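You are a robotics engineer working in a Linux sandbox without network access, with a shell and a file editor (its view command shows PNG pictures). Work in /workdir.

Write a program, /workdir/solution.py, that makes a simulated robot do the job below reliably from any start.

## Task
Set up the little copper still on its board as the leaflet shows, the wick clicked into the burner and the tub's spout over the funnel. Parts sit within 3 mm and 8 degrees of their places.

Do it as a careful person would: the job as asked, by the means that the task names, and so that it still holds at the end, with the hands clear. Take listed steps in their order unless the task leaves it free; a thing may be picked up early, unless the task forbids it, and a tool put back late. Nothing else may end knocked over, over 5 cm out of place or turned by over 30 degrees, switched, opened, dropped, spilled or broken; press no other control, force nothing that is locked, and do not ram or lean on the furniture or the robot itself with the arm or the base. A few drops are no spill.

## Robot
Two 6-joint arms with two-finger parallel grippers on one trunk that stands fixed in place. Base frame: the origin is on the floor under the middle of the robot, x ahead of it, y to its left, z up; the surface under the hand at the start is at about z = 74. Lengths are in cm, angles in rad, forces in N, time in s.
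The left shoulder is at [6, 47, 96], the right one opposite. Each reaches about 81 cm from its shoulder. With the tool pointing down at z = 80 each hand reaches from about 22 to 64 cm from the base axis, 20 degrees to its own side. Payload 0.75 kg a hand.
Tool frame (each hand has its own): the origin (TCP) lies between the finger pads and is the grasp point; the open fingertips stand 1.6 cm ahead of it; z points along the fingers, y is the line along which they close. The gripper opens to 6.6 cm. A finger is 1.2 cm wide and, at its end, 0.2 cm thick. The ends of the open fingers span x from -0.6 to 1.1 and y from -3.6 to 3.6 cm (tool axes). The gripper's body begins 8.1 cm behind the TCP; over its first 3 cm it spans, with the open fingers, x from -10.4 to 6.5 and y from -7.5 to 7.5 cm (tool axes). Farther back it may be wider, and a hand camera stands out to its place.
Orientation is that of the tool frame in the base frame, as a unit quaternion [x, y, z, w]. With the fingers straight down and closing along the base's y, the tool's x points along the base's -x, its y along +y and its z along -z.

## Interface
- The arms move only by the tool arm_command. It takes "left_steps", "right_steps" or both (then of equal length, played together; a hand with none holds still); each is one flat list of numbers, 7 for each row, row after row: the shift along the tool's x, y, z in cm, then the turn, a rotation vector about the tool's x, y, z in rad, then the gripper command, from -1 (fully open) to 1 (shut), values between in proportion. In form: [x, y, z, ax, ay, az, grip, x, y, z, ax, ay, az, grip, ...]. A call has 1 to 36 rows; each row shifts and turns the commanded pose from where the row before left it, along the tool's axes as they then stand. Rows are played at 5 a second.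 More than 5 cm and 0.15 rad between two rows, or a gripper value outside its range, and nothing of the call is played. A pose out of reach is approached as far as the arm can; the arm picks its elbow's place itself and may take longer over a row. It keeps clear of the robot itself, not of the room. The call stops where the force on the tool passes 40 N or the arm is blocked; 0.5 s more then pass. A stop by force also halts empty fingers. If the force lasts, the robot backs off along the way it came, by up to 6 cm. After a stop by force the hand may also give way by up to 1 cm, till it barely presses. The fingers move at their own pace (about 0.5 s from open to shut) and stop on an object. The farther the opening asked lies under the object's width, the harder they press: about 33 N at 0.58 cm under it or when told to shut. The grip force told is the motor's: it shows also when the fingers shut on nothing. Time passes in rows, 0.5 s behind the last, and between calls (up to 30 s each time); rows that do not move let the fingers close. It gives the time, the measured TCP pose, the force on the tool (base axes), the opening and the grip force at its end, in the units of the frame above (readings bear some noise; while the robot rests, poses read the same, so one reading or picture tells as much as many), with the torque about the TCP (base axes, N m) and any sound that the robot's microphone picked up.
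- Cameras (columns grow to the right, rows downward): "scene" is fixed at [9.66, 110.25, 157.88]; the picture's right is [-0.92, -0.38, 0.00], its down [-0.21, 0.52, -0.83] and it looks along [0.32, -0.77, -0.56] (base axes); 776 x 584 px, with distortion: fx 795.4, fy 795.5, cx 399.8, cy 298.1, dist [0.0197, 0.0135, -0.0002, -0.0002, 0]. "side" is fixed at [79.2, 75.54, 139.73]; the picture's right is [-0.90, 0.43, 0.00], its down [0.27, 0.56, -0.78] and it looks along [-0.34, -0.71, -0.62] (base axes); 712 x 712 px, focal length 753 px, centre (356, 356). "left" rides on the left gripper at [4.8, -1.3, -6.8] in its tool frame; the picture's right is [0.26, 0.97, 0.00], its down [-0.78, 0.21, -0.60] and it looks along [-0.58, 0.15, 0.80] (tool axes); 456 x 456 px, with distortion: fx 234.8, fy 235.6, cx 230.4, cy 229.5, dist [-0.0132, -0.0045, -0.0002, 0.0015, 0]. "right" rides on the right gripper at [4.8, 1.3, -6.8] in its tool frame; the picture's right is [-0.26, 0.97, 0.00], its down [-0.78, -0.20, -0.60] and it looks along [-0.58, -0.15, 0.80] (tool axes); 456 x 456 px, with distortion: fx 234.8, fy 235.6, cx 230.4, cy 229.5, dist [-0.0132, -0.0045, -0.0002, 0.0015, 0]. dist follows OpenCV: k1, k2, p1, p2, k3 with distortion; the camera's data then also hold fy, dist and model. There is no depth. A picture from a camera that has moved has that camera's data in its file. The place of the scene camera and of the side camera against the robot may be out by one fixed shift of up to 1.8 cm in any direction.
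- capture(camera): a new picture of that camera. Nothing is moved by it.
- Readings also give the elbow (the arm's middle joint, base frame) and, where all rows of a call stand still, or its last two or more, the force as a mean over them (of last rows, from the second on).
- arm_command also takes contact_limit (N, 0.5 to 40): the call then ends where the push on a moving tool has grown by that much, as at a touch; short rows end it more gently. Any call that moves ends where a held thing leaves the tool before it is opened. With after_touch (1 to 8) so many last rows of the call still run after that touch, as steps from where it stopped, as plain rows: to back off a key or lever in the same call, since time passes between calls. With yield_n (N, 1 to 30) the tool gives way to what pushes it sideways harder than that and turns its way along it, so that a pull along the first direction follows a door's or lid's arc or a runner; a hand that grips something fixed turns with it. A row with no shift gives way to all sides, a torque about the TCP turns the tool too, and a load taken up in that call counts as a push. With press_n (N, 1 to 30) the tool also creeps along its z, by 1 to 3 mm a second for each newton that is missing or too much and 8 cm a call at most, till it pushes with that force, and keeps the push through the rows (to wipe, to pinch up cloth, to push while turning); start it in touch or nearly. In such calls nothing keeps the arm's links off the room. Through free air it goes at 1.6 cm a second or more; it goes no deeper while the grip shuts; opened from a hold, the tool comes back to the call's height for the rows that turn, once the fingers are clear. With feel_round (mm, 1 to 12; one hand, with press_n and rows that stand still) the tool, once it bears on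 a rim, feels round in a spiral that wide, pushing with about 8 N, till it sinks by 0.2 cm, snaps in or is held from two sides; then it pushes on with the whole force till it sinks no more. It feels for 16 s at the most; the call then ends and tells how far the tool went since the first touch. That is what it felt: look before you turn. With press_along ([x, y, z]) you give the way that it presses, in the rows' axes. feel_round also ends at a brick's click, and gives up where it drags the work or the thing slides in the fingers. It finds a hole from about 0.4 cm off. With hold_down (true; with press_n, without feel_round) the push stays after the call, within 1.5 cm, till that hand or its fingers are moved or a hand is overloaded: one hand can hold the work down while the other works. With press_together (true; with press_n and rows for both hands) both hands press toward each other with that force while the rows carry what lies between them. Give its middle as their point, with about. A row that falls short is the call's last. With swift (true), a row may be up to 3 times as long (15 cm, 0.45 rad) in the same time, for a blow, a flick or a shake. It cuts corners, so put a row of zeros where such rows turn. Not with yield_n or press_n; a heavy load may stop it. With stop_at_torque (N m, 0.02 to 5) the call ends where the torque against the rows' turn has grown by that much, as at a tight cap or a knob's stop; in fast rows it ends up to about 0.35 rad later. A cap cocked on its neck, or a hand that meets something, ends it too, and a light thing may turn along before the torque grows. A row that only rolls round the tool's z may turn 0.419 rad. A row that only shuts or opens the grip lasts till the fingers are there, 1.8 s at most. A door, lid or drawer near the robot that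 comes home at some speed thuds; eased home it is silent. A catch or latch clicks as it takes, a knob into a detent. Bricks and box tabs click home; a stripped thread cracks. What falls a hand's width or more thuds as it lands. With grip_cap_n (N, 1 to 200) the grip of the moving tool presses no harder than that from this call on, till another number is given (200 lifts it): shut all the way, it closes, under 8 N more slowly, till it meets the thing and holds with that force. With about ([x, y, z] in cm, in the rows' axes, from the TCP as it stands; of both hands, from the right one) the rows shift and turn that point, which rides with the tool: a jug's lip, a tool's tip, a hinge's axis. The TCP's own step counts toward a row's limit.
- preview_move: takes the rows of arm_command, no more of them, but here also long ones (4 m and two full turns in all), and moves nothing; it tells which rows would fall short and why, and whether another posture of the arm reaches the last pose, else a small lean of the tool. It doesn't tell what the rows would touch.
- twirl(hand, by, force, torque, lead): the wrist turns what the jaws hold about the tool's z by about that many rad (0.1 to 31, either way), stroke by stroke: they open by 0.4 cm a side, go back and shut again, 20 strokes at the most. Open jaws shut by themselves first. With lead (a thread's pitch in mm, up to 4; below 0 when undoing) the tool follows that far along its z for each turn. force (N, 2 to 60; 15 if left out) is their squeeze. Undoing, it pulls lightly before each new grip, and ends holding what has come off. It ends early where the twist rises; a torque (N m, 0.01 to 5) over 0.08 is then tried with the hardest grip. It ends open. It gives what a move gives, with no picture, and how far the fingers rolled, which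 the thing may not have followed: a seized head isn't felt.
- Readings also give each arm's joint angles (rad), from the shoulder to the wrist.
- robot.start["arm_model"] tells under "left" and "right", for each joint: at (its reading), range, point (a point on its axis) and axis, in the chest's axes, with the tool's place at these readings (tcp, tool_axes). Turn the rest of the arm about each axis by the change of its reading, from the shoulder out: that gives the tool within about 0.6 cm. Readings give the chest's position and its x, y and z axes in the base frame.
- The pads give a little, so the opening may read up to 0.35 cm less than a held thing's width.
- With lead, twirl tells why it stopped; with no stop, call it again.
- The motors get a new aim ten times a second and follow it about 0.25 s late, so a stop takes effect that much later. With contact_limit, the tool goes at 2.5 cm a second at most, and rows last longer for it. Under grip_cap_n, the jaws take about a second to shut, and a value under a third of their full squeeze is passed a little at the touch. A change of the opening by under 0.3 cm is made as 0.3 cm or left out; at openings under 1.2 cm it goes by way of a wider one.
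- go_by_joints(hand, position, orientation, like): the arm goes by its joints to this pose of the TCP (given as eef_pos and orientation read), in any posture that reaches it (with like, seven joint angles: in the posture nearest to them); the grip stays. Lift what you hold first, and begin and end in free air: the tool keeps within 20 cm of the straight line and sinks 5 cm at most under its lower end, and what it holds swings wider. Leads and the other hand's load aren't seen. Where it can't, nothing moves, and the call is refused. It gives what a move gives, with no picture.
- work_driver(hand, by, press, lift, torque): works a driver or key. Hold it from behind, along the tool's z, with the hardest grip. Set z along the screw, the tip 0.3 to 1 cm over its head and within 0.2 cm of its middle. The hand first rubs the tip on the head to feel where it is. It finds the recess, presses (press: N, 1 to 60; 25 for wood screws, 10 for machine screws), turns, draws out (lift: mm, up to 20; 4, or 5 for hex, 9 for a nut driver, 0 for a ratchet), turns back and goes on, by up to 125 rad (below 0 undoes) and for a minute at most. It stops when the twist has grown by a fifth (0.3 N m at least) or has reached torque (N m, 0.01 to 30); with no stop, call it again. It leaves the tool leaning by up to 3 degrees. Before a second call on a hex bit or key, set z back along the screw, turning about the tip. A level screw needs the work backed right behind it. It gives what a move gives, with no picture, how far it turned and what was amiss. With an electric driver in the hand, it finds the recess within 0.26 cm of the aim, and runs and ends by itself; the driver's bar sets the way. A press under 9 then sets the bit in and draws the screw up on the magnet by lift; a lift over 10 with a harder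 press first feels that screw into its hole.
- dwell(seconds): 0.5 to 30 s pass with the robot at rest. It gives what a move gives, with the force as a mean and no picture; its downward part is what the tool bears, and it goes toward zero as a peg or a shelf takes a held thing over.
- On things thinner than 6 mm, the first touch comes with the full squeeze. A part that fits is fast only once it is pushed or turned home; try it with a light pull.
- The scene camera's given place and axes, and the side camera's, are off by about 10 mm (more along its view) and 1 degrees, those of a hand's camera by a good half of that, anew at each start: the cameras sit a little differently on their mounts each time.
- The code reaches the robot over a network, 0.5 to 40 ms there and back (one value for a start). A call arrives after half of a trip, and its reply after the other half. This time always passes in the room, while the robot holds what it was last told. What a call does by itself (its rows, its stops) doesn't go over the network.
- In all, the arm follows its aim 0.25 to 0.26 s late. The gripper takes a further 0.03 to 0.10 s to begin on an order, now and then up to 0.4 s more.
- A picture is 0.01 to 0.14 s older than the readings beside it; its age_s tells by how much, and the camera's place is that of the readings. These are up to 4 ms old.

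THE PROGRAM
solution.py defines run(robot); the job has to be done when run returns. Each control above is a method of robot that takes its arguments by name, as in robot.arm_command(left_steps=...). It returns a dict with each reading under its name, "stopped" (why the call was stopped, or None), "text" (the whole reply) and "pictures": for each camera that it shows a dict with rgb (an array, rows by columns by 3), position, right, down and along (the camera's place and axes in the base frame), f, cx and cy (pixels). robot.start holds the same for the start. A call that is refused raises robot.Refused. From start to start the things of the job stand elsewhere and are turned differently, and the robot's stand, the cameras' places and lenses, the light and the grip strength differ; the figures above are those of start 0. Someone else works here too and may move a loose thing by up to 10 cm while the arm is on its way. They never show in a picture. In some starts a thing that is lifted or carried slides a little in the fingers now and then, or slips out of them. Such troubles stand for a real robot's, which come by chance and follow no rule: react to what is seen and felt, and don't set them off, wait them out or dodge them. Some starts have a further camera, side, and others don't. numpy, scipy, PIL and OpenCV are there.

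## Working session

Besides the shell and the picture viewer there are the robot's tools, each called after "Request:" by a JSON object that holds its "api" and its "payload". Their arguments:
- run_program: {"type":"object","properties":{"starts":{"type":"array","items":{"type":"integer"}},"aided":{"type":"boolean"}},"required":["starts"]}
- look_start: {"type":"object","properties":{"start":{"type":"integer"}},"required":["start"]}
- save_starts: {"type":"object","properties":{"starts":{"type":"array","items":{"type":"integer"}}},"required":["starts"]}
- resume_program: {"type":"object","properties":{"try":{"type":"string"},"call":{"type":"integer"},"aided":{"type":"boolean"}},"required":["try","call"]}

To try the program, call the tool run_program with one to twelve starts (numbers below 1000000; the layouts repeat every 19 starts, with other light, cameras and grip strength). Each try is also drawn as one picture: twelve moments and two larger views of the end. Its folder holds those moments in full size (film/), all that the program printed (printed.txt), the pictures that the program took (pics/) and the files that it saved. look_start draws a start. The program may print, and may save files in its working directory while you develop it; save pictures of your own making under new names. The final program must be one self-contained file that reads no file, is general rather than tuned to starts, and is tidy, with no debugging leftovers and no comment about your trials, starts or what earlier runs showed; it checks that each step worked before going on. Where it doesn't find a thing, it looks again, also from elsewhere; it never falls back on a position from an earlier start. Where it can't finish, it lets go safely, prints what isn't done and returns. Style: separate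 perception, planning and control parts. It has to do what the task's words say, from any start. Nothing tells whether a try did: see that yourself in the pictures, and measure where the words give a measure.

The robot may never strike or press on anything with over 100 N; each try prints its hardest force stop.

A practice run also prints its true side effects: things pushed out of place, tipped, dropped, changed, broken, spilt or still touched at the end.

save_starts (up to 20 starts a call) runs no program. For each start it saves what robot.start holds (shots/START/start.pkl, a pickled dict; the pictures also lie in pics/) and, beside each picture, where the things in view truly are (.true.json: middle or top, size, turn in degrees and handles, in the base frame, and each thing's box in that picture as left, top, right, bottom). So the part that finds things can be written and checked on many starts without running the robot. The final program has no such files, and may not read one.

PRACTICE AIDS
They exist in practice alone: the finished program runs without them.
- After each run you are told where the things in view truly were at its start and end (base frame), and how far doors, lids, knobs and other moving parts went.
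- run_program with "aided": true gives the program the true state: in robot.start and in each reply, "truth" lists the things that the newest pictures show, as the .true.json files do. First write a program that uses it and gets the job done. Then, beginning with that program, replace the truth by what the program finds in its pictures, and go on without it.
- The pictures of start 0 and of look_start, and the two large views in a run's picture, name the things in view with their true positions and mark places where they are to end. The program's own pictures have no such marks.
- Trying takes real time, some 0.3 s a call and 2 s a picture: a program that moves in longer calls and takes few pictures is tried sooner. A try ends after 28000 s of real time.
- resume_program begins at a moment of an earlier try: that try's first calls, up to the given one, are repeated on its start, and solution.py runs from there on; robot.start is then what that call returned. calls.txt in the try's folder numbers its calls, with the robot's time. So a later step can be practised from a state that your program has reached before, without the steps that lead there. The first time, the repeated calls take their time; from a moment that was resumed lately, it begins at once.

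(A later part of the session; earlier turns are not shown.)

```bash
cd /workdir && cat dev/kin.py dev/parts_fit.txt dev/models0.py
```

```text
import numpy as np, cv2, pickle, os, time
from scipy.spatial.transform import Rotation as Rot
L1=np.hypot(30,5.955); A1=np.arctan2(5.955,30); L2=30.; L3=19.98
LO=np.array([-3.054,-1.815,0.035,-3.054,-1.832,-3.054]); HI=np.array([3.054,1.221,3.106,3.054,2.199,3.054])
SG={'left':-1,'right':1}
def Rz(a): c,s=np.cos(a),np.sin(a); return np.array([[c,-s,0],[s,c,0],[0,0,1.]])
def Ry(a): c,s=np.cos(a),np.sin(a); return np.array([[c,0,s],[0,1.,0],[-s,0,c]])
def Rx(a): c,s=np.cos(a),np.sin(a); return np.array([[1.,0,0],[0,c,-s],[0,s,c]])
def sh(h): return np.array([6.,-47.*SG[h],96.])
def fk(h,q):
    s=SG[h]; B=Rz(s*q[0])
    e=sh(h)+B@Ry(q[1]+A1)[:,2]*L1
    F=B@Ry(q[1]+q[2]); w=e+F[:,2]*L2
    R=F@Rz(s*q[3])@Ry(q[4])@Rz(s*q[5])
    return w+L3*R[:,2],R
def ik(h,p,R,like=None,flip=False):
    s=SG[h]; w=p-L3*R[:,2]-sh(h)
    psi=np.arctan2(w[1],w[0]); r=np.hypot(w[0],w[1]); d=np.hypot(r,w[2])
    c=(d*d-L1*L1-L2*L2)/(2*L1*L2)
    if abs(c)>1: return None
    b=np.arccos(c)
    a=np.arctan2(r,w[2])-np.arctan2(L2*np.sin(b),L1+L2*np.cos(b))
    q1=a-A1; q2=b+A1
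    M=(Rz(psi)@Ry(q1+q2)).T@R
    q4=np.arccos(np.clip(M[2,2],-1,1)); q3=np.arctan2(M[1,2],M[0,2]); q5=np.arctan2(M[2,1],-M[2,0])
    wrap=lambda x:(x+np.pi)%(2*np.pi)-np.pi
    A=np.array([s*psi,q1,q2,s*q3,q4,s*q5]); Bq=np.array([s*psi,q1,q2,wrap(s*q3+np.pi),-q4,wrap(s*q5+np.pi)])
    if like is not None: return A if np.abs(A-like).sum()<np.abs(Bq-like).sum() else Bq
    return Bq if flip else A
def ok(q,m=0.03): return q is not None and (q>LO+m).all() and (q<HI-m).all() and q[2]>A1+0.25
def pose(r,h): return np.array(r[h+'_eef_pos'],float), Rot.from_quat(r[h+'_orientation']).as_matrix()
def joints(r,h): return np.array(r[h+'_joint angles'])[[0,1,3,4,5,6]]
def tool(yaw,pitch,roll=0):
    return Rz(np.radians(yaw))@Ry(np.pi-np.radians(pitch))@Rz(np.radians(roll))
def flat(rows): return [float(x) for r in rows for x in r]
class Arm:
    def __init__(s,robot,h):
        s.robot=robot;s.h=h;s.r=robot.start;s.p,s.R=pose(s.r,h);s.q=ik(h,s.p,s.R,joints(s.r,h));s.g=-1.;s.log=[]
    def play(s,poses,grips=None,**kw):
        for i in range(0,len(poses),36):
            rows=[]
            for k,(p,R) in enumerate(poses[i:i+36]):
                if grips is not None: s.g=grips[i+k]
                rows.append(list(s.R.T@(p-s.p))+list(Rot.from_matrix(s.R.T@R).as_rotvec())+[s.g]); s.p,s.R=p,R
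                s.q=ik(s.h,p,R,s.q) if ik(s.h,p,R,s.q) is not None else s.q
            s.r=s.robot.arm_command(**{s.h+'_steps':flat(rows)},**kw)
            s.log.append(dict(q=s.q.copy(),p=s.p,R=s.R,r={k:v for k,v in s.r.items() if k not in('pictures',)}))
            if s.r['stopped']: print('STOP',s.r['stopped'])
        return s.r
    def goq(s,q,step=4.,astep=.13,**kw):
        n=1
        while True:
            P=[fk(s.h,s.q+(q-s.q)*t) for t in np.linspace(0,1,n+1)]
            if all(np.linalg.norm(a[0]-b[0])<step and Rot.from_matrix(a[1].T@b[1]).magnitude()<astep for a,b in zip(P,P[1:])): break
            n+=1
        return s.play(P[1:],**kw)
    def go(s,p,R,step=4.,astep=.13,**kw):
        p=np.array(p,float)
        rv=Rot.from_matrix(s.R.T@R).as_rotvec()
        n=max(1,int(np.ceil(max(np.linalg.norm(p-s.p)/step,np.linalg.norm(rv)/astep))))
        return s.play([(s.p+(p-s.p)*t,s.R@Rot.from_rotvec(rv*t).as_matrix()) for t in np.arange(1,n+1)/n],**kw)
    def grip(s,g,n=2,**kw):
        s.g=g; return s.play([(s.p,s.R)]*n,**kw)
    def shot(s,cam=None,tag=None):
        c=s.robot.capture(camera=cam or s.h); pic=c['pictures'][cam or s.h]
        return dict(pic=pic,cam=cam or s.h,truth=c.get('truth'),r={k:v for k,v in s.r.items() if k not in('pictures',)},qc=s.q.copy(),tag=tag)
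def cam_mount(start,h):
    p,R=pose(start,h); c=start['pictures'][h]
    return R.T@(c['position']-p), R.T@np.c_[c['right'],c['down'],c['along']]
def _box(x,y,z,d=1.0):
    g=[np.linspace(a,b,max(2,int((b-a)/d)+2)) for a,b in (x,y,z)]
    return np.stack(np.meshgrid(*g),-1).reshape(-1,3)
HAND=np.vstack([_box((-.8,1.2),(-4,-3.3),(-3,1.6)),_box((-.8,1.2),(3.3,4),(-3,1.6)),_box((-2.5,2.5),(-5.5,-3.3),(-8,-3)),_box((-2.5,2.5),(3.3,5.5),(-8,-3)),
   _box((-3,3),(-7.5,7.5),(-11,-8)),_box((3,6.5),(-3,3),(-11,-6.5)),_box((-10.4,-3),(-2.5,2.5),(-13,-8)),_box((-3,3),(-3,3),(-22,-11))])
def clear(p,R,truth):
    X=HAND@R.T+p; c=X[:,2].min()-74
    for t in truth:
        ce=np.array(t['centre']); s=np.array(t['size'])/2
        if t['name']=='leaflet':
            Y=(X-ce)@Rz(np.radians(t['yaw'])); d=np.maximum(np.abs(Y)-s,0); d=np.linalg.norm(d,axis=1)
            d=np.maximum(d,-(Y[:,1]+s[1])*.892+(Y[:,2]+s[2])*.451)
        elif abs(s[0]-s[1])<.01 and not t['tilt']:
            d=np.hypot(np.maximum(np.hypot(*(X-ce)[:,:2].T)-s[0],0),np.maximum(X[:,2]-t['foot_top_z'][1],0))
        else:
            if t['tilt']: s=np.array([1.5,1.5,1])
            d=np.linalg.norm(np.maximum(np.abs((X-ce)@Rz(np.radians(t['yaw'])))-s,0),axis=1)
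        c=min(c,d.min())
    return c
def safe_go(a,p,R,zs=97):
    q=ik(a.h,p,R)
    def lift(p,R):
        for dz in np.arange(max(0,zs-p[2]),-.1,-1):
            for back in (0,2,4,6):
                v=sh(a.h)-p; v[2]=0; v/=np.linalg.norm(v)
                pp=p+[0,0,dz]+back*v
                if ok(ik(a.h,pp,R)): return pp
        return p
    a.go(lift(a.p,a.R),a.R); a.goq(ik(a.h,lift(p,R),R)); a.go(p,R)
board=[block((-15,F(-6.5),0),(15,F(6.5),1.19),'walnut'),ring(4.54,4.78,1.19,1.80,'brass',-8.03),ring(2.43,2.68,1.19,1.80,'brass',-8.03),ring(2.18,2.29,1.19,1.83,'brass',11.55),Lathe([(0,1.19),(0.77,1.19),(0.77,2.68),(0.60,2.89),(0,2.89)],'brass',pose((4.00,0,0)))]
burner=[Lathe([(0,0),(F(2.3),0),(F(2.3),2.14),(1.92,F(2.6)),(0.69,F(2.6)),(0.65,2.48),(0.65,1.53),(0,1.53)],'brass')]
trivet=[ring(4.02,F(4.4),0,1.15,'iron'),ring(4.02,4.38,4.99,F(6.2),'iron')]+[block((4.08,-0.78,1.15),(4.33,0.78,4.99),'iron',pose((0,0,0),rot_z(a*np.pi/2+np.pi/4))) for a in range(4)]
boiler=[Lathe([(0,0),(3.67,0),(3.67,0.70),(4.66,0.54),(5.39,2.48),(5.30,4.68),(4.15,6.41),(2.63,7.28),(2.63,F(8.8)),(2.33,F(8.8)),(2.36,8.70),(2.36,6.81),(1.93,6.81),(1.93,1),(0,1)],'copper')]
sieve=[Lathe([(0,0),(F(2.2),0),(F(2.2),0.23),(0.29,0.23),(0.29,2.02),(0.73,2.02),(0.73,2.96),(0.61,F(3.2)),(0,F(3.2))],'steel')]
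helmet=[Lathe([(0,0),(2.08,0),(2.08,0.80),(2.62,0.86),(F(2.9),2.79),(2.08,4.41),(0.95,5.32),(0,5.32)],'copper'),Lathe([(0.62,5.32),(0.92,5.32),(0.92,F(6.6)),(0.66,F(6.6)),(0.62,6.47)],'brass')]
pillar=[Lathe([(0,0),(2.41,0),(2.41,1.26),(1.74,1.71),(1.68,6.51),(F(2.6),7.21),(F(2.6),7.82),(1.37,7.82),(1.37,8.32),(1.30,F(8.5)),(0,F(8.5))],'oak')]
tub=[Lathe([(0,0),(3.57,0),(3.57,F(7.8)),(3.29,F(7.8)),(3.29,1.01),(0,1.01)],'copper')]+tube([(3.50,1.81),(7.22,1.41),(7.59,1.15),(7.59,0.60)],0.03,'brass')
coil=[Lathe([(0,0),(F(3.2),0),(F(3.2),0.27),(0,0.27)],'copper'),Lathe([(2.10,0.27),(2.89,0.27),(2.89,5.70),(2.10,5.70)],'copper',rims=False),Lathe([(0,6.52),(0.91,6.52),(0.91,F(8.4)),(0.78,F(8.4)),(0.56,8.20),(0.56,7),(0,7)],'brass')]
flask=[Lathe([(0,0),(2,0),(2,3.51),(0.97,4.34),(0.97,F(5.6)),(0.95,F(5.6)),(0.95,4.34),(0,4.34)],'glass')]
funnel=[Lathe([(0,0),(0.56,0),(0.56,1.14),(0.90,1.14),(0.90,1.30),(F(1.9),2.13),(F(1.9),F(3.1)),(1.70,F(3.1)),(1.70,2.21),(0,1)],'steel')]
wick=[Lathe([(0,0),(0.25,0),(0.25,0.82),(1,0.82),(1,1.73),(0.36,1.73),(0.36,F(2.6)),(0,F(2.6))],'steel')]
thermometer=[Lathe([(0,0),(0.30,0),(0.30,2.36),(F(1.9),2.36),(F(1.9),3.09),(1.78,F(3.4)),(0,F(3.4))],'steel')]
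pipe=tube([(-6,4.45),(-6,6.05),(-5.88,6.66),(-5.10,6.96),(5.19,5.55),(5.94,4.73),(6,3.81),(6,1.51)],0.51,'copper')+[Lathe([(0,6.45),(0.69,6.45),(0.69,F(9.1)),(0.45,F(9.1)),(0.42,8.99),(0.42,7.40),(0,7.40)],'brass',pose((-2.39,0,0))),Lathe([(0,3),(0.50,3),(0.50,4.06),(0.93,4.06),(0.93,4.45),(0,4.45)],'brass',pose((-6,0,0))),Lathe([(0,0),(0.50,0),(0.50,1.16),(0.93,1.16),(0.93,1.51),(0,1.51)],'brass',pose((6,0,0)))]
holder=[block((F(-17.35),F(-2.6),0),(F(17.35),F(2.6),0.68),'oak'),ring(0.60,1.19,0.68,5.06,'oak',-2.93),ring(0.60,1.19,0.68,2.09,'oak',9.08),ring(0.40,1.19,0.68,2.88,'oak',-8.96),ring(0.67,1.20,0.68,2.09,'oak',-14.79),ring(0.67,1.19,0.68,2.09,'oak',14.78)]
def shapes():
    S={}
    S['board']=[block((-15,-6.5,0),(15,6.5,1.4),'walnut'),ring(4.55,4.95,1.4,1.9,'brass',-8),ring(2.45,2.85,1.4,1.9,'brass',-8),ring(2.15,2.5,1.4,1.9,'brass',11.5),
        Lathe([(0,1.4),(.8,1.4),(.8,2.85),(.65,3),(0,3)],'brass',pose((4,0,0)))]
    S['burner']=[Lathe([(0,0),(2.3,0),(2.3,2.2),(1.9,2.6),(.72,2.6),(.62,2.5),(.62,1.6),(0,1.6)],'brass')]
    S['trivet']=[ring(4.0,4.4,0,.8,'iron'),ring(3.9,4.4,5.2,6.2,'iron')]+[block((4.05,-.7,.8),(4.35,.7,5.2),'iron',pose((0,0,0),rot_z(a*np.pi/2+np.pi/4))) for a in range(4)]
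    S['boiler']=[Lathe([(0,0),(3.7,0),(3.7,.7),(4.4,.8),(5.3,2.6),(5.35,4.4),(4.3,6.4),(2.65,7.3),(2.65,8.8),(2.35,8.8),(2.3,8.7),(2.3,7),(1.8,7),(1.8,1),(0,1)],'copper')]
    S['sieve']=[Lathe([(0,0),(2.2,0),(2.2,.2),(.3,.2),(.3,2.0),(.75,2.0),(.75,3.05),(.6,3.2),(0,3.2)],'steel')]
    S['helmet']=[Lathe([(0,0),(2.15,0),(2.15,.8),(2.6,1.2),(2.9,2.6),(2.1,4.4),(1.0,5.2),(0,5.2)],'copper'),Lathe([(.6,5.2),(.95,5.2),(.95,6.6),(.7,6.6),(.6,6.5)],'brass')]
    S['pillar']=[Lathe([(0,0),(2.3,0),(2.3,1.1),(1.55,1.6),(1.5,6.6),(2.6,7.3),(2.6,7.9),(1.3,7.9),(1.3,8.4),(1.2,8.5),(0,8.5)],'oak')]
    S['tub']=[Lathe([(0,0),(3.55,0),(3.55,7.8),(3.3,7.8),(3.3,1),(0,1)],'copper')]+tube([(3.5,1.8),(7.2,1.4),(7.5,1.1),(7.5,.6)],.3,'brass')
    S['coil']=[Lathe([(0,0),(3.2,0),(3.2,.4),(0,.4)],'copper'),Lathe([(2.1,.4),(2.8,.4),(2.8,5.7),(2.1,5.7)],'copper',rims=False),Lathe([(0,6.6),(.95,6.6),(.95,8.4),(.7,8.4),(.6,8.3),(.6,7),(0,7)],'brass')]
    S['flask']=[Lathe([(0,0),(2,0),(2,3.5),(1,4.5),(1,5.6),(.72,5.6),(.72,4.5),(0,4.5)],'glass')]
    S['funnel']=[Lathe([(0,0),(.6,0),(.6,.9),(1.05,.9),(1.05,1.2),(1.9,2.1),(1.9,3.1),(1.55,3.1),(1.55,2.2),(0,1)],'steel')]
    S['wick']=[Lathe([(0,0),(.6,0),(.6,.8),(1,.8),(1,1.8),(.35,1.8),(.35,2.6),(0,2.6)],'steel')]
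    S['thermometer']=[Lathe([(0,0),(.3,0),(.3,2.2),(1.9,2.2),(1.9,3.25),(1.78,3.4),(0,3.4)],'steel')]
    S['pipe']=tube([(-6,4.4),(-6,6),(-5.75,6.6),(-5.1,6.85),(5,5),(5.7,4.6),(6,3.8),(6,1.3)],.52,'copper')+[Lathe([(0,6.6),(.65,6.6),(.65,9.1),(.45,9.1),(.38,9),(.38,7.4),(0,7.4)],'brass',pose((-2.4,0,0))),
        Lathe([(0,3),(.5,3),(.5,4.1),(.95,4.1),(.95,4.45),(0,4.45)],'brass',pose((-6,0,0))),Lathe([(0,0),(.5,0),(.5,1),(.95,1),(.95,1.35),(0,1.35)],'brass',pose((6,0,0)))]
    S['holder']=[block((-17.35,-2.6,0),(17.35,2.6,.7),'oak'),ring(.6,1.15,.7,5.1,'oak',-3),ring(.6,1.15,.7,2,'oak',9),ring(.4,1.1,.7,2.6,'oak',-9),ring(.65,1.2,.7,1.8,'oak',-15),ring(.65,1.2,.7,1.8,'oak',15)]
    return S
FING={'tp': (0.69, 0.0, 1.6), 'tm': (-0.31, -0.0, 1.6), 'apex': (0.05, 0.19, -0.17), 'wfar': (-1.76, 0.65, -5.51), 'wknee': (0.91, 0.55, -4.26), 'knee': (1.74, 0.54, -3.75), 'rnd': (-2.66, 0.64, -5.21), 'ko': (1.75, 2.58, -3.79), 'tpo': (0.7, 0.14, 1.6)}
FLINES=[('tp','tm'),('tm','rnd'),('tpo','ko'),('apex','wfar'),('apex','wknee'),('tp','knee')]
def finger(side,F=FING):
    m=np.array([1,side,1]); P={k:np.array(v)*m for k,v in F.items()}
    o=np.array([0,side,0])
    dz=F['tp'][2]-2.3; dx=F['tp'][0]-.34
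    def pts(l): return (np.array(l)+[dx,0,dz])*m
    a=Convex([P[k] for k in ('tp','tm','knee','rnd','ko','tpo')]+[P['tm']+.15*o,P['rnd']+1.9*o]+list(pts([(-3.1,.9,-5.5),(-3.1,2.7,-5.5)])),'black',[(P[a],P[b]) for a,b in FLINES])
    b=Convex(pts([(x,y,z) for x,z in ((1.5,-3.15),(2.3,-3.6),(2.6,-4.4),(2.3,-5.3),(2.3,-7.5),(-2.4,-7.5),(-2.4,-5.3)) for y in (.75,2.9)]),'black')
    return [a,b]
```

```bash
cd /workdir && cat dev/lib.py dev/ba2.py dev/show2.py dev/partlib.py dev/sheet.py solution.py; ls start0/pics shots/0 shots/0/pics; cat start0/pics/000_left.json
```

```text
import sys,pickle,glob,os
sys.path.insert(0,'/workdir/dev')
for _f in ('src/a_geometry.py','src/b_shapes.py','src/d_picture.py','dev/models0.py'):
    exec(compile(open('/workdir/'+_f).read(),_f,'exec'))
from sheet import sheet
np.set_printoptions(precision=2,suppress=True,linewidth=170)
SHORT={'plug':'wick'}
def truth_poses(T):
    out={}
    for t in T:
        n=t['name'].split()[-1]; n=SHORT.get(n,n)
        c=np.array(t['centre']); R=rot_z(t['yaw']*DEG); p=np.r_[c[:2],t['foot_top_z'][0]]
        if n=='tub': p=p-2.1*R[:,0]
        if n=='wick' and t['tilt']: R=R@rot_y(t['tilt']*DEG); p=c-1.3*R[:,2]
        out[n]=pose(p,R)
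    return out
def draw(pic,o,centre=None,half=110,zoom=3,flip=True,where=None,gain=1.):
    im=cv2.convertScaleAbs(pic.rgb[...,::-1].copy(),alpha=gain)
    if centre is None: centre=pic.size/2
    M=np.array([[zoom,0,zoom*(half-centre[0])],[0,zoom,zoom*(half-centre[1])]],float)
    if flip: M=np.array([[-zoom,0,zoom*(half+centre[0])],[0,-zoom,zoom*(half+centre[1])]],float)
    im=cv2.warpAffine(im,M,(int(2*half*zoom),)*2,flags=cv2.INTER_CUBIC)
    if o is not None:
      for p,c in zip(o.pixels,o.contour):
        q=M[:,:2]@p+M[:,2]
        if (q>-5).all() and (q<2*half*zoom+5).all(): cv2.circle(im,tuple((q*16).astype(int).tolist()),16,(255,255,0) if c else (255,0,255),-1,cv2.LINE_AA,4)
    return im
def shift_search(pic,o,sel,R=25):
    g=np.stack([cv2.Sobel(pic.contrast,-1,1,0),cv2.Sobel(pic.contrast,-1,0,1)],-1)/8
    maps=[]
    for k in range(8):
        n=np.array([np.cos(k*np.pi/8),np.sin(k*np.pi/8)]); a=np.linalg.norm(g@n,axis=-1); b=np.linalg.norm(g@(n[::-1]*[1,-1]),axis=-1)
        s=np.maximum(a-b,0); maps.append(np.pad(cv2.GaussianBlur((s/(s+5)).astype(np.float32),(0,0),1.),R))
    sc=np.zeros((2*R+1,2*R+1))
    for p,n in zip(o.pixels[sel].round().astype(int),o.normals[sel]):
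        sc+=maps[int(round(heading(n)/np.pi*8))%8][p[1]:p[1]+2*R+1,p[0]:p[0]+2*R+1]
    i=np.unravel_index(sc.argmax(),sc.shape); return np.array([i[1]-R,i[0]-R])
def fit_view(pic,view,bodies,wanted,sig=(1.,.06),blurs=(5,3,2,1.2),prior=None):
    prior=view if prior is None else prior
    for bl in blurs:
        o=Outline(pic,view,bodies,wanted); wh,wo=o.candidates(round(2.5*bl+1))
        J=-o.by_twist@adjoint(view[:3,3]); W=np.diag([sig[0]**-2]*3+[sig[1]**-2]*3); d=np.zeros(6); e=difference(view,prior)
        for it in range(6):
            m,w=soft_match(wh,wo,J@d,bl); w=w/bl**2*.3
            d=np.linalg.solve(J.T@(J*w[:,None])+W,J.T@(w*m)-W@e)
        view=nudged(view,d)
    m,w=soft_match(wh,wo,J@d,1.)
    return view,w.mean() if len(w) else 0
from partlib import *
F,V,NOM=pickle.load(open('fing2.pkl','rb')); MT={'left':V[20],'right':V[21]}
S=pickle.load(open('/workdir/runs/005_start10/shots.pkl','rb')); FG=[finger(1),finger(-1)]
first=not os.path.exists('ba2.pkl')
B1=pickle.load(open('ba1.pkl','rb')); use=[i for i,b in enumerate(B1) if b['score']>.5 and i>=4]
T0=B1[-1]['T']; T=dict(T0); views={i:B1[i]['view'] for i in use}
if not first: T,views,_=pickle.load(open('ba2.pkl','rb'))
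pics={i:Picture(S[i]['cam'],S[i]['pic']) for i in use}; par=Par(); names=list(T); nP=len(par.x)
for bl in eval(sys.argv[1]):
    SH=par.shapes(); N=nP+6*len(names)+6*len(use); H=np.zeros((N,N)); b=np.zeros(N)
    PERT={}
    for k,(n,_) in enumerate(par.keys):
        x=par.x.copy(); x[k]+=.002; new=par.build(n,x)
        for j,(a,c) in enumerate(zip(SH[n],new)):
            if differs(a,c): PERT.setdefault((n,j),[]).append((k,c))
    stat={n:[] for n in names}
    for u,i in enumerate(use):
        view=views[i]; hand=view@inverse(MT[S[i]['cam']]); B={n:(SH[n],T[n]) for n in T}
        B['fa']=(FG[0],hand@pose((0,3.295,0))); B['fb']=(FG[1],hand@pose((0,-3.295,0)))
        wanted=[n for n in T if np.linalg.norm(T[n][:3,3]-view[:3,3])<45]
        o=Outline(pics[i],view,B,wanted,step=3); wh,wo=o.candidates(round(2.5*bl+1)); m,w=soft_match(wh,wo,np.zeros(len(wh)),bl)
        J=np.zeros((len(m),N)); c=nP+6*len(names)+6*u; J[:,c:c+6]=-o.by_twist@adjoint(view[:3,3])
        dist=np.linalg.norm(o.points-view[:3,3],axis=1)
        for bi,n in enumerate(wanted):
            on=o.body==bi; c=nP+6*names.index(n); J[on,c:c+6]=o.by_twist[on]@adjoint(T[n][:3,3]); stat[n]+=list(zip(m[on&(dist<22)],w[on&(dist<22)]))
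            for j in np.unique(o.solid[on]):
                k2=on&(o.solid==j); P=apply(inverse(T[n]),o.points[k2])
                for k,new in PERT.get((n,j),[]): J[k2,k]=((remap(SH[n][j],new,P)-P)@T[n][:3,:3].T/.002*o.by_twist[k2,:3]).sum(1)
        w=w*.3*np.where(dist>25,.4,1); nz=np.flatnonzero(np.abs(J).sum(0)); J=J[:,nz]
        H[np.ix_(nz,nz)]+=J.T@(J*w[:,None]); b[nz]+=J.T@(w*m)
    def prior(ix,sig,e): ix=list(ix); H[ix,ix]+=1/np.array(sig)**2; b[ix]-=e/np.array(sig)**2
    prior(range(nP),[.1]*nP,par.x-par.x0)
    for k,n in enumerate(names):
        sig=[.03,.03,.001,1e-4,1e-4,.006]
        if n=='wick': sig=[.05,.05,.01,.02,.02,.02]
        if n in('pipe','thermometer'): sig=[.03,.03,.03,1e-3,1e-3,.006]
        prior(range(nP+6*k,nP+6*k+6),sig,difference(T[n],T0[n]))
    for u,i in enumerate(use): c=nP+6*len(names)+6*u; prior(range(c,c+6),[1]*3+[.05]*3,np.zeros(6))
    d=np.linalg.solve(H,b); par.x+=d[:nP]
    for k,n in enumerate(names): T[n]=nudged(T[n],d[nP+6*k:nP+6*k+6])
    for u,i in enumerate(use): c=nP+6*len(names)+6*u; views[i]=nudged(views[i],d[c:c+6])
for n in names:
    r=np.array(stat[n]); print('#',n,r[:,1].mean().round(2),np.sqrt((r[:,0]**2*r[:,1]).sum()/r[:,1].sum()).round(2),difference(T[n],T0[n])*[1,1,1,57,57,57])
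open('parts_fit.txt','w').write(''.join(n+'='+par.text(n,fmt='%.2f')+'\n' for n in par.src))
pickle.dump((T,views,par.shapes()),open('ba2.pkl','wb'))
from partlib import *
F,V,NOM=pickle.load(open('fing2.pkl','rb')); MT={'left':V[20],'right':V[21]}
S=pickle.load(open('/workdir/runs/005_start10/shots.pkl','rb')); FG=[finger(1),finger(-1)]
T,views,SH=pickle.load(open('ba2.pkl','rb')); ims=[]
for a in sys.argv[1:]:
    i,n,*rest=a.split(':'); i=int(i); view=views[i]; pic=Picture(S[i]['cam'],S[i]['pic'])
    hand=view@inverse(MT[S[i]['cam']]); B={n:(SH[n],T[n]) for n in T}
    B['fa']=(FG[0],hand@pose((0,3.295,0))); B['fb']=(FG[1],hand@pose((0,-3.295,0)))
    o=Outline(pic,view,B,[n],step=3.5); lo,hi=o.pixels.min(0),o.pixels.max(0); half=(hi-lo).max()/2+6; c=(lo+hi)/2
    if rest: half=float(rest[0]); c=pic.size/2
    im=cv2.resize(draw(pic,o,c,half,240/half,gain=1.2),(480,480)); cv2.putText(im,a,(4,16),0,.5,(255,255,255)); ims.append(im)
sheet(ims,'/workdir/v/a.png',4)
from lib import *
import re
NUM=re.compile(r'(?<!F\()(?<!F\(-)(?<![\d.])\d+\.\d+')
class Par:
    def __init__(s,path='/workdir/dev/parts.txt'):
        s.src=dict(l.strip().split('=',1) for l in open(path) if l.strip())
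        s.keys=[(n,k) for n in s.src for k in dict.fromkeys(NUM.findall(s.src[n]))]
        s.x0=np.array([float(k) for n,k in s.keys]); s.x=s.x0.copy(); s.ix={k:i for i,k in enumerate(s.keys)}
    def text(s,n,x=None,fmt='%.5f'):
        x=s.x if x is None else x
        return NUM.sub(lambda m:fmt%x[s.ix[n,m.group()]],s.src[n])
    def build(s,n,x=None): return eval(s.text(n,x),{**globals(),'F':lambda v:v})
    def shapes(s): return {n:s.build(n) for n in s.src}
def remap(sol,new,P):
    L=apply(inverse(sol.place),P)
    if isinstance(sol,Convex):
        a,b,c,d=sol.corners.min(0),sol.corners.max(0),new.corners.min(0),new.corners.max(0)
        return apply(new.place,c+(L-a)/(b-a)*(d-c))
    r=np.hypot(L[:,0],L[:,1]); Q=np.c_[r,L[:,2]]
    t=np.clip(((Q[:,None]-sol.start)*sol.run).sum(-1)/(sol.run**2).sum(1),0,1)
    k=np.linalg.norm(sol.start+t[...,None]*sol.run-Q[:,None],axis=-1).argmin(1); t=t[np.arange(len(k)),k]
    N=new.start[k]+t[:,None]*new.run[k]
    return apply(new.place,np.c_[L[:,:2]*(N[:,0]/r)[:,None],N[:,1]])
def differs(a,b): return np.abs(a.place-b.place).max()>1e-9 or np.abs(a.corners-b.corners if isinstance(a,Convex) else a.outline-b.outline).max()>1e-9
import cv2,numpy as np,pickle,sys
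def sheet(ims,out,n=5):
    ims=list(ims)
    while len(ims)%n: ims.append(np.zeros_like(ims[0]))
    cv2.imwrite(out,np.vstack([np.hstack(ims[i:i+n]) for i in range(0,len(ims),n)]))
if __name__=='__main__':
    S=pickle.load(open(sys.argv[1],'rb')); names=sys.argv[2].split(',')
    ims=[]
    for i,s in enumerate(S):
        if any(n in s['tag'][0] for n in names):
            im=s['pic']['rgb'][::-1,::-1,::-1][88:368,88:368]
            im=cv2.resize(im,(390,390),interpolation=cv2.INTER_CUBIC)
            cv2.putText(im,f"{i} {s['tag'][1]}",(5,20),0,.6,(255,255,255),1); ims.append(im)
    sheet(ims,'/workdir/v/a.png')
import sys; sys.path.insert(0,'/workdir/dev')
from kin import *
def run(robot):
    A={h:Arm(robot,h) for h in SG}; shots=[]
    a=A['left']; b=A['right']
    b.goq(ik('right',np.array([28,-42,104.]),tool(0,10)))
    a.goq(ik('left',np.array([50,10,92.]),tool(-30,35)))
    q0=a.q.copy(); st=[]
    def rec(tag,r): st.append((tag,a.q.copy(),r))
    for k in range(10): rec('zero',a.play([fk('left',q0)]))
    for k in range(4):
        rec('A',a.play([fk('left',q0+np.array([.03,.05,-.03,.04,.04,.04]))])); rec('B',a.play([fk('left',q0)]))
    for k in range(4):
        rec('A3',a.play([fk('left',q0+np.array([.03,.05,-.03,.04,.04,.04]))]*4)); rec('B3',a.play([fk('left',q0)]*4))
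    for k in range(30): rec('roll',a.play([fk('left',q0+np.array([0,0,0,0,0,.002*k]))]))
    for k in range(30): rec('waist',a.play([fk('left',q0+np.array([.001*k,0,0,0,0,.06]))]))
    for k in range(6): rec('dwell',robot.dwell(seconds=5))
    pickle.dump(st,open('stairs.pkl','wb'))
shots/0:
pics
start.pkl

shots/0/pics:
000_left.json
000_left.png
000_left.true.json
000_right.json
000_right.png
000_right.true.json
000_scene.json
000_scene.png
000_scene.true.json
000_side.json
000_side.png
000_side.true.json

start0/pics:
000_left.json
000_left.png
000_right.json
000_right.png
000_scene.json
000_scene.png
000_side.json
000_side.png
{"position": [28.66, 10.62, 104.68], "right": [-0.2553, 0.9668, 0.0126], "down": [0.7817, 0.1987, 0.5912], "along": [0.569, 0.1607, -0.8065], "f": 234.8, "cx": 230.4, "cy": 229.5, "fy": 235.6, "dist": [-0.0132, -0.0045, -0.0002, 0.0015, 0], "model": "radial", "age_s": 0.035}
```

View /workdir/start0/pics/000_side.png

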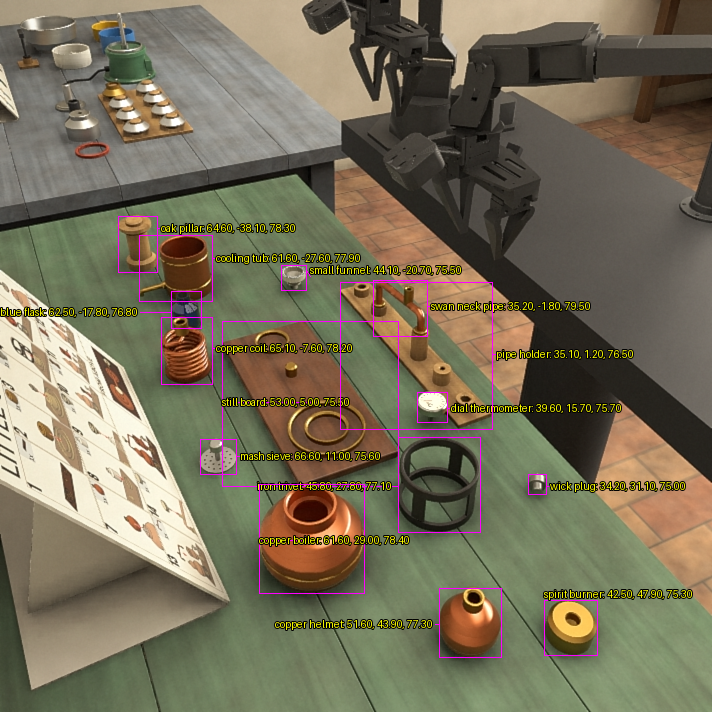

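View /workdir/start0/pics/000_scene.png

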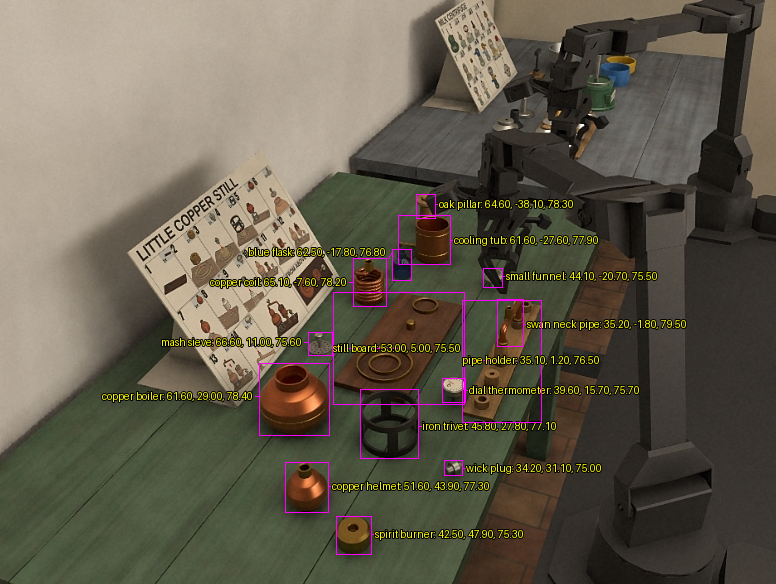

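```bash
cd /workdir/dev && python -c "
import pickle
S=pickle.load(open('/workdir/runs/005_start10/shots.pkl','rb'))
print([(i,s['cam'][0],s['tag']) for i,s in enumerate(S)])
print(S[-1]['truth'])
"; cat parts.txt | cut -c1-330 | sed -n 8,12p
```

```text
[(0, 'l', ('still board', -30, np.float64(15.0))), (1, 'l', ('still board', 0, np.float64(16.0))), (2, 'l', ('still board', 20, np.float64(18.0))), (3, 'l', ('still board', 25, np.float64(19.0))), (4, 'l', ('still board', -30, np.float64(15.0))), (5, 'l', ('still board', 0, np.float64(16.0))), (6, 'l', ('still board', 20, np.float64(19.0))), (7, 'l', ('still board', 25, np.float64(20.0))), (8, 'l', ('spirit burner', -30, np.float64(14.0))), (9, 'l', ('spirit burner', 0, np.float64(15.0))), (10, 'l', ('spirit burner', 20, np.float64(15.0))), (11, 'l', ('spirit burner', 25, np.float64(15.0))), (12, 'l', ('spirit burner', 42, np.float64(23.0))), (13, 'l', ('iron trivet', -30, np.float64(16.0))), (14, 'l', ('iron trivet', 0, np.float64(18.0))), (15, 'l', ('iron trivet', 20, np.float64(18.0))), (16, 'l', ('iron trivet', 25, np.float64(18.0))), (17, 'l', ('iron trivet', 42, np.float64(17.0))), (18, 'l', ('copper boiler', -30, np.float64(17.0))), (19, 'l', ('copper boiler', 0, np.float64(19.0))), (20, 'l', ('copper boiler', 20, np.float64(20.0))), (21, 'l', ('copper boiler', 25, np.float64(19.0))), (22, 'l', ('copper boiler', 42, np.float64(18.0))), (23, 'l', ('mash sieve', -30, np.float64(15.0))), (24, 'l', ('mash sieve', 0, np.float64(15.0))), (25, 'l', ('mash sieve', 20, np.float64(15.0))), (26, 'l', ('mash sieve', 25, np.float64(15.0))), (27, 'l', ('mash sieve', 42, np.float64(22.0))), (28, 'l', ('copper helmet', -30, np.float64(16.0))), (29, 'l', ('copper helmet', 0, np.float64(17.0))), (30, 'l', ('copper helmet', 20, np.float64(16.0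))), (31, 'l', ('copper helmet', 25, np.float64(16.0))), (32, 'l', ('copper helmet', 42, np.float64(15.0))), (33, 'l', ('swan neck pipe', -30, np.float64(15.0))), (34, 'l', ('swan neck pipe', 0, np.float64(14.0))), (35, 'l', ('swan neck pipe', 20, np.float64(13.0))), (36, 'l', ('swan neck pipe', 25, np.float64(13.0))), (37, 'l', ('swan neck pipe', 42, np.float64(14.0))), (38, 'l', ('dial thermometer', -30, np.float64(15.0))), (39, 'l', ('dial thermometer', 0, np.float64(16.0))), (40, 'l', ('dial thermometer', 20, np.float64(16.0))), (41, 'l', ('dial thermometer', 25, np.float64(16.0))), (42, 'l', ('dial thermometer', 42, np.float64(16.0))), (43, 'l', ('wick plug', -30, np.float64(14.0))), (44, 'l', ('wick plug', 0, np.float64(14.0))), (45, 'l', ('wick plug', 20, np.float64(16.0))), (46, 'l', ('wick plug', 25, np.float64(16.0))), (47, 'l', ('pipe holder', -30, np.float64(16.0))), (48, 'l', ('pipe holder', 0, np.float64(17.0))), (49, 'l', ('pipe holder', 20, np.float64(17.0))), (50, 'l', ('pipe holder', 25, np.float64(17.0))), (51, 'l', ('pipe holder', 42, np.float64(17.0))), (52, 'r', ('still board', -30, np.float64(15.0))), (53, 'r', ('still board', 0, np.float64(16.0))), (54, 'r', ('still board', 20, np.float64(18.0))), (55, 'r', ('still board', 25, np.float64(18.0))), (56, 'r', ('oak pillar', -30, np.float64(17.0))), (57, 'r', ('oak pillar', 0, np.float64(17.0))), (58, 'r', ('oak pillar', 20, np.float64(16.0))), (59, 'r', ('oak pillar', 25, np.float64(15.0))), (60, 'r', ('oak pillar', 42, np.float64(15.0))), (61, 'r', ('cooling tub', -30, np.float64(17.0))), (62, 'r', ('cooling tub', 0, np.float64(18.0))), (63, 'r', ('cooling tub', 20, np.float64(18.0))), (64, 'r', ('cooling tub', 25, np.float64(17.0))), (65, 'r', ('cooling tub', 42, np.float64(17.0))), (66, 'r', ('copper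 coil', 20, np.float64(17.0))), (67, 'r', ('copper coil', 25, np.float64(16.0))), (68, 'r', ('swan neck pipe', -30, np.float64(16.0))), (69, 'r', ('swan neck pipe', 0, np.float64(16.0))), (70, 'r', ('swan neck pipe', 20, np.float64(14.0))), (71, 'r', ('swan neck pipe', 25, np.float64(14.0))), (72, 'r', ('swan neck pipe', 42, np.float64(15.0))), (73, 'r', ('swan neck pipe', -30, np.float64(18.0))), (74, 'r', ('swan neck pipe', 0, np.float64(14.0))), (75, 'r', ('swan neck pipe', 20, np.float64(16.0))), (76, 'r', ('swan neck pipe', 25, np.float64(16.0))), (77, 'r', ('swan neck pipe', 42, np.float64(16.0))), (78, 'r', ('blue flask', -30, np.float64(16.0))), (79, 'r', ('blue flask', 0, np.float64(16.0))), (80, 'r', ('blue flask', 20, np.float64(15.0))), (81, 'r', ('blue flask', 25, np.float64(14.0))), (82, 'r', ('blue flask', 42, np.float64(17.0))), (83, 'r', ('small funnel', -30, np.float64(15.0))), (84, 'r', ('small funnel', 0, np.float64(15.0))), (85, 'r', ('small funnel', 20, np.float64(14.0))), (86, 'r', ('small funnel', 25, np.float64(15.0))), (87, 'r', ('small funnel', 42, np.float64(23.0))), (88, 'r', ('pipe holder', -30, np.float64(16.0))), (89, 'r', ('pipe holder', 0, np.float64(16.0))), (90, 'r', ('pipe holder', 20, np.float64(15.0))), (91, 'r', ('pipe holder', 25, np.float64(15.0))), (92, 'r', ('pipe holder', 42, np.float64(18.0)))]
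[{'name': 'still board', 'centre': [54.5, 13.2, 75.5], 'size': [30.0, 13.0, 3.0], 'yaw': -89.0, 'tilt': 0, 'foot_top_z': [74.0, 77.0]}, {'name': 'spirit burner', 'centre': [41.3, 49.7, 75.3], 'size': [4.6, 4.6, 2.6], 'yaw': 104.0, 'tilt': 0, 'foot_top_z': [74.0, 76.6]}, {'name': 'iron trivet', 'centre': [42.6, 33.5, 77.1], 'size': [8.8, 8.8, 6.2], 'yaw': -126.0, 'tilt': 0, 'foot_top_z': [74.0, 80.2]}, {'name': 'copper boiler', 'centre': [58.6, 35.2, 78.4], 'size': [10.8, 10.8, 8.8], 'yaw': 23.0, 'tilt': 0, 'foot_top_z': [74.0, 82.8]}, {'name': 'mash sieve', 'centre': [33.8, 52.5, 75.6], 'size': [4.4, 4.4, 3.2], 'yaw': 131.0, 'tilt': 0, 'foot_top_z': [74.0, 77.2]}, {'name': 'copper helmet', 'centre': [58.4, 48.1, 77.3], 'size': [5.8, 5.8, 6.6], 'yaw': -113.0, 'tilt': 0, 'foot_top_z': [74.0, 80.6]}, {'name': 'oak pillar', 'centre': [33.8, -31.9, 78.3], 'size': [5.2, 5.2, 8.5], 'yaw': -6.0, 'tilt': 0, 'foot_top_z': [74.0, 82.5]}, {'name': 'cooling tub', 'centre': [63.6, -20.3, 77.9], 'size': [11.4, 7.2, 7.8], 'yaw': -28.0, 'tilt': 0, 'foot_top_z': [74.0, 81.8]}, {'name': 'copper coil', 'centre': [62.8, -5.4, 78.2], 'size': [6.4, 6.4, 8.4], 'yaw': -176.0, 'tilt': 0, 'foot_top_z': [74.0, 82.4]}, {'name': 'swan neck pipe', 'centre': [29.8, -4.7, 79.5], 'size': [13.9, 1.9, 9.1], 'yaw': -86.0, 'tilt': 0, 'foot_top_z': [75.0, 84.1]}, {'name': 'dial thermometer', 'centre': [28.8, 7.3, 77.0], 'size': [3.8, 3.8, 3.4], 'yaw': -86.0, 'tilt': 0, 'foot_top_z': [75.3, 78.7]}, {'name': 'blue flask', 'centre': [36.9, -23.8, 76.8], 'size': [4.0, 4.0, 5.6], 'yaw': -61.0, 'tilt': 0, 'foot_top_z': [74.0, 79.6]}, {'name': 'small funnel', 'centre': [51.9, -12.7, 75.5], 'size': [3.8, 3.8, 3.1], 'yaw': -171.0, 'tilt': 0, 'foot_top_z': [74.0, 77.1]}, {'name': 'wick plug', 'centre': [37.9, 15.5, 75.0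], 'size': [2.0, 2.0, 2.6], 'yaw': -137.0, 'tilt': 90, 'foot_top_z': [74.0, 76.0]}, {'name': 'pipe holder', 'centre': [29.5, -1.6, 76.5], 'size': [34.7, 5.2, 5.1], 'yaw': -86.0, 'tilt': 0, 'foot_top_z': [74.0, 79.1]}]
tub=[Lathe([(0,0),(3.55,0),(3.55,F(7.8)),(3.3,F(7.8)),(3.3,1.0),(0,1.0)],'copper')]+tube([(3.5,1.8),(7.2,1.4),(7.5,1.1),(7.5,0.6)],0.3,'brass')
coil=[Lathe([(0,0),(F(3.2),0),(F(3.2),0.4),(0,0.4)],'copper'),Lathe([(2.1,0.4),(2.8,0.4),(2.8,5.7),(2.1,5.7)],'copper',rims=False),Lathe([(0,6.6),(0.95,6.6),(0.95,F(8.4)),(0.7,F(8.4)),(0.6,8.3),(0.6,7),(0,7)],'brass')]
flask=[Lathe([(0,0),(2,0),(2,3.5),(1.0,4.5),(1.0,F(5.6)),(0.72,F(5.6)),(0.72,4.5),(0,4.5)],'glass')]
funnel=[Lathe([(0,0),(0.6,0),(0.6,0.9),(1.05,0.9),(1.05,1.2),(F(1.9),2.1),(F(1.9),F(3.1)),(1.55,F(3.1)),(1.55,2.2),(0,1)],'steel')]
wick=[Lathe([(0,0),(0.6,0),(0.6,0.8),(1,0.8),(1,1.8),(0.35,1.8),(0.35,F(2.6)),(0,F(2.6))],'steel')]
```

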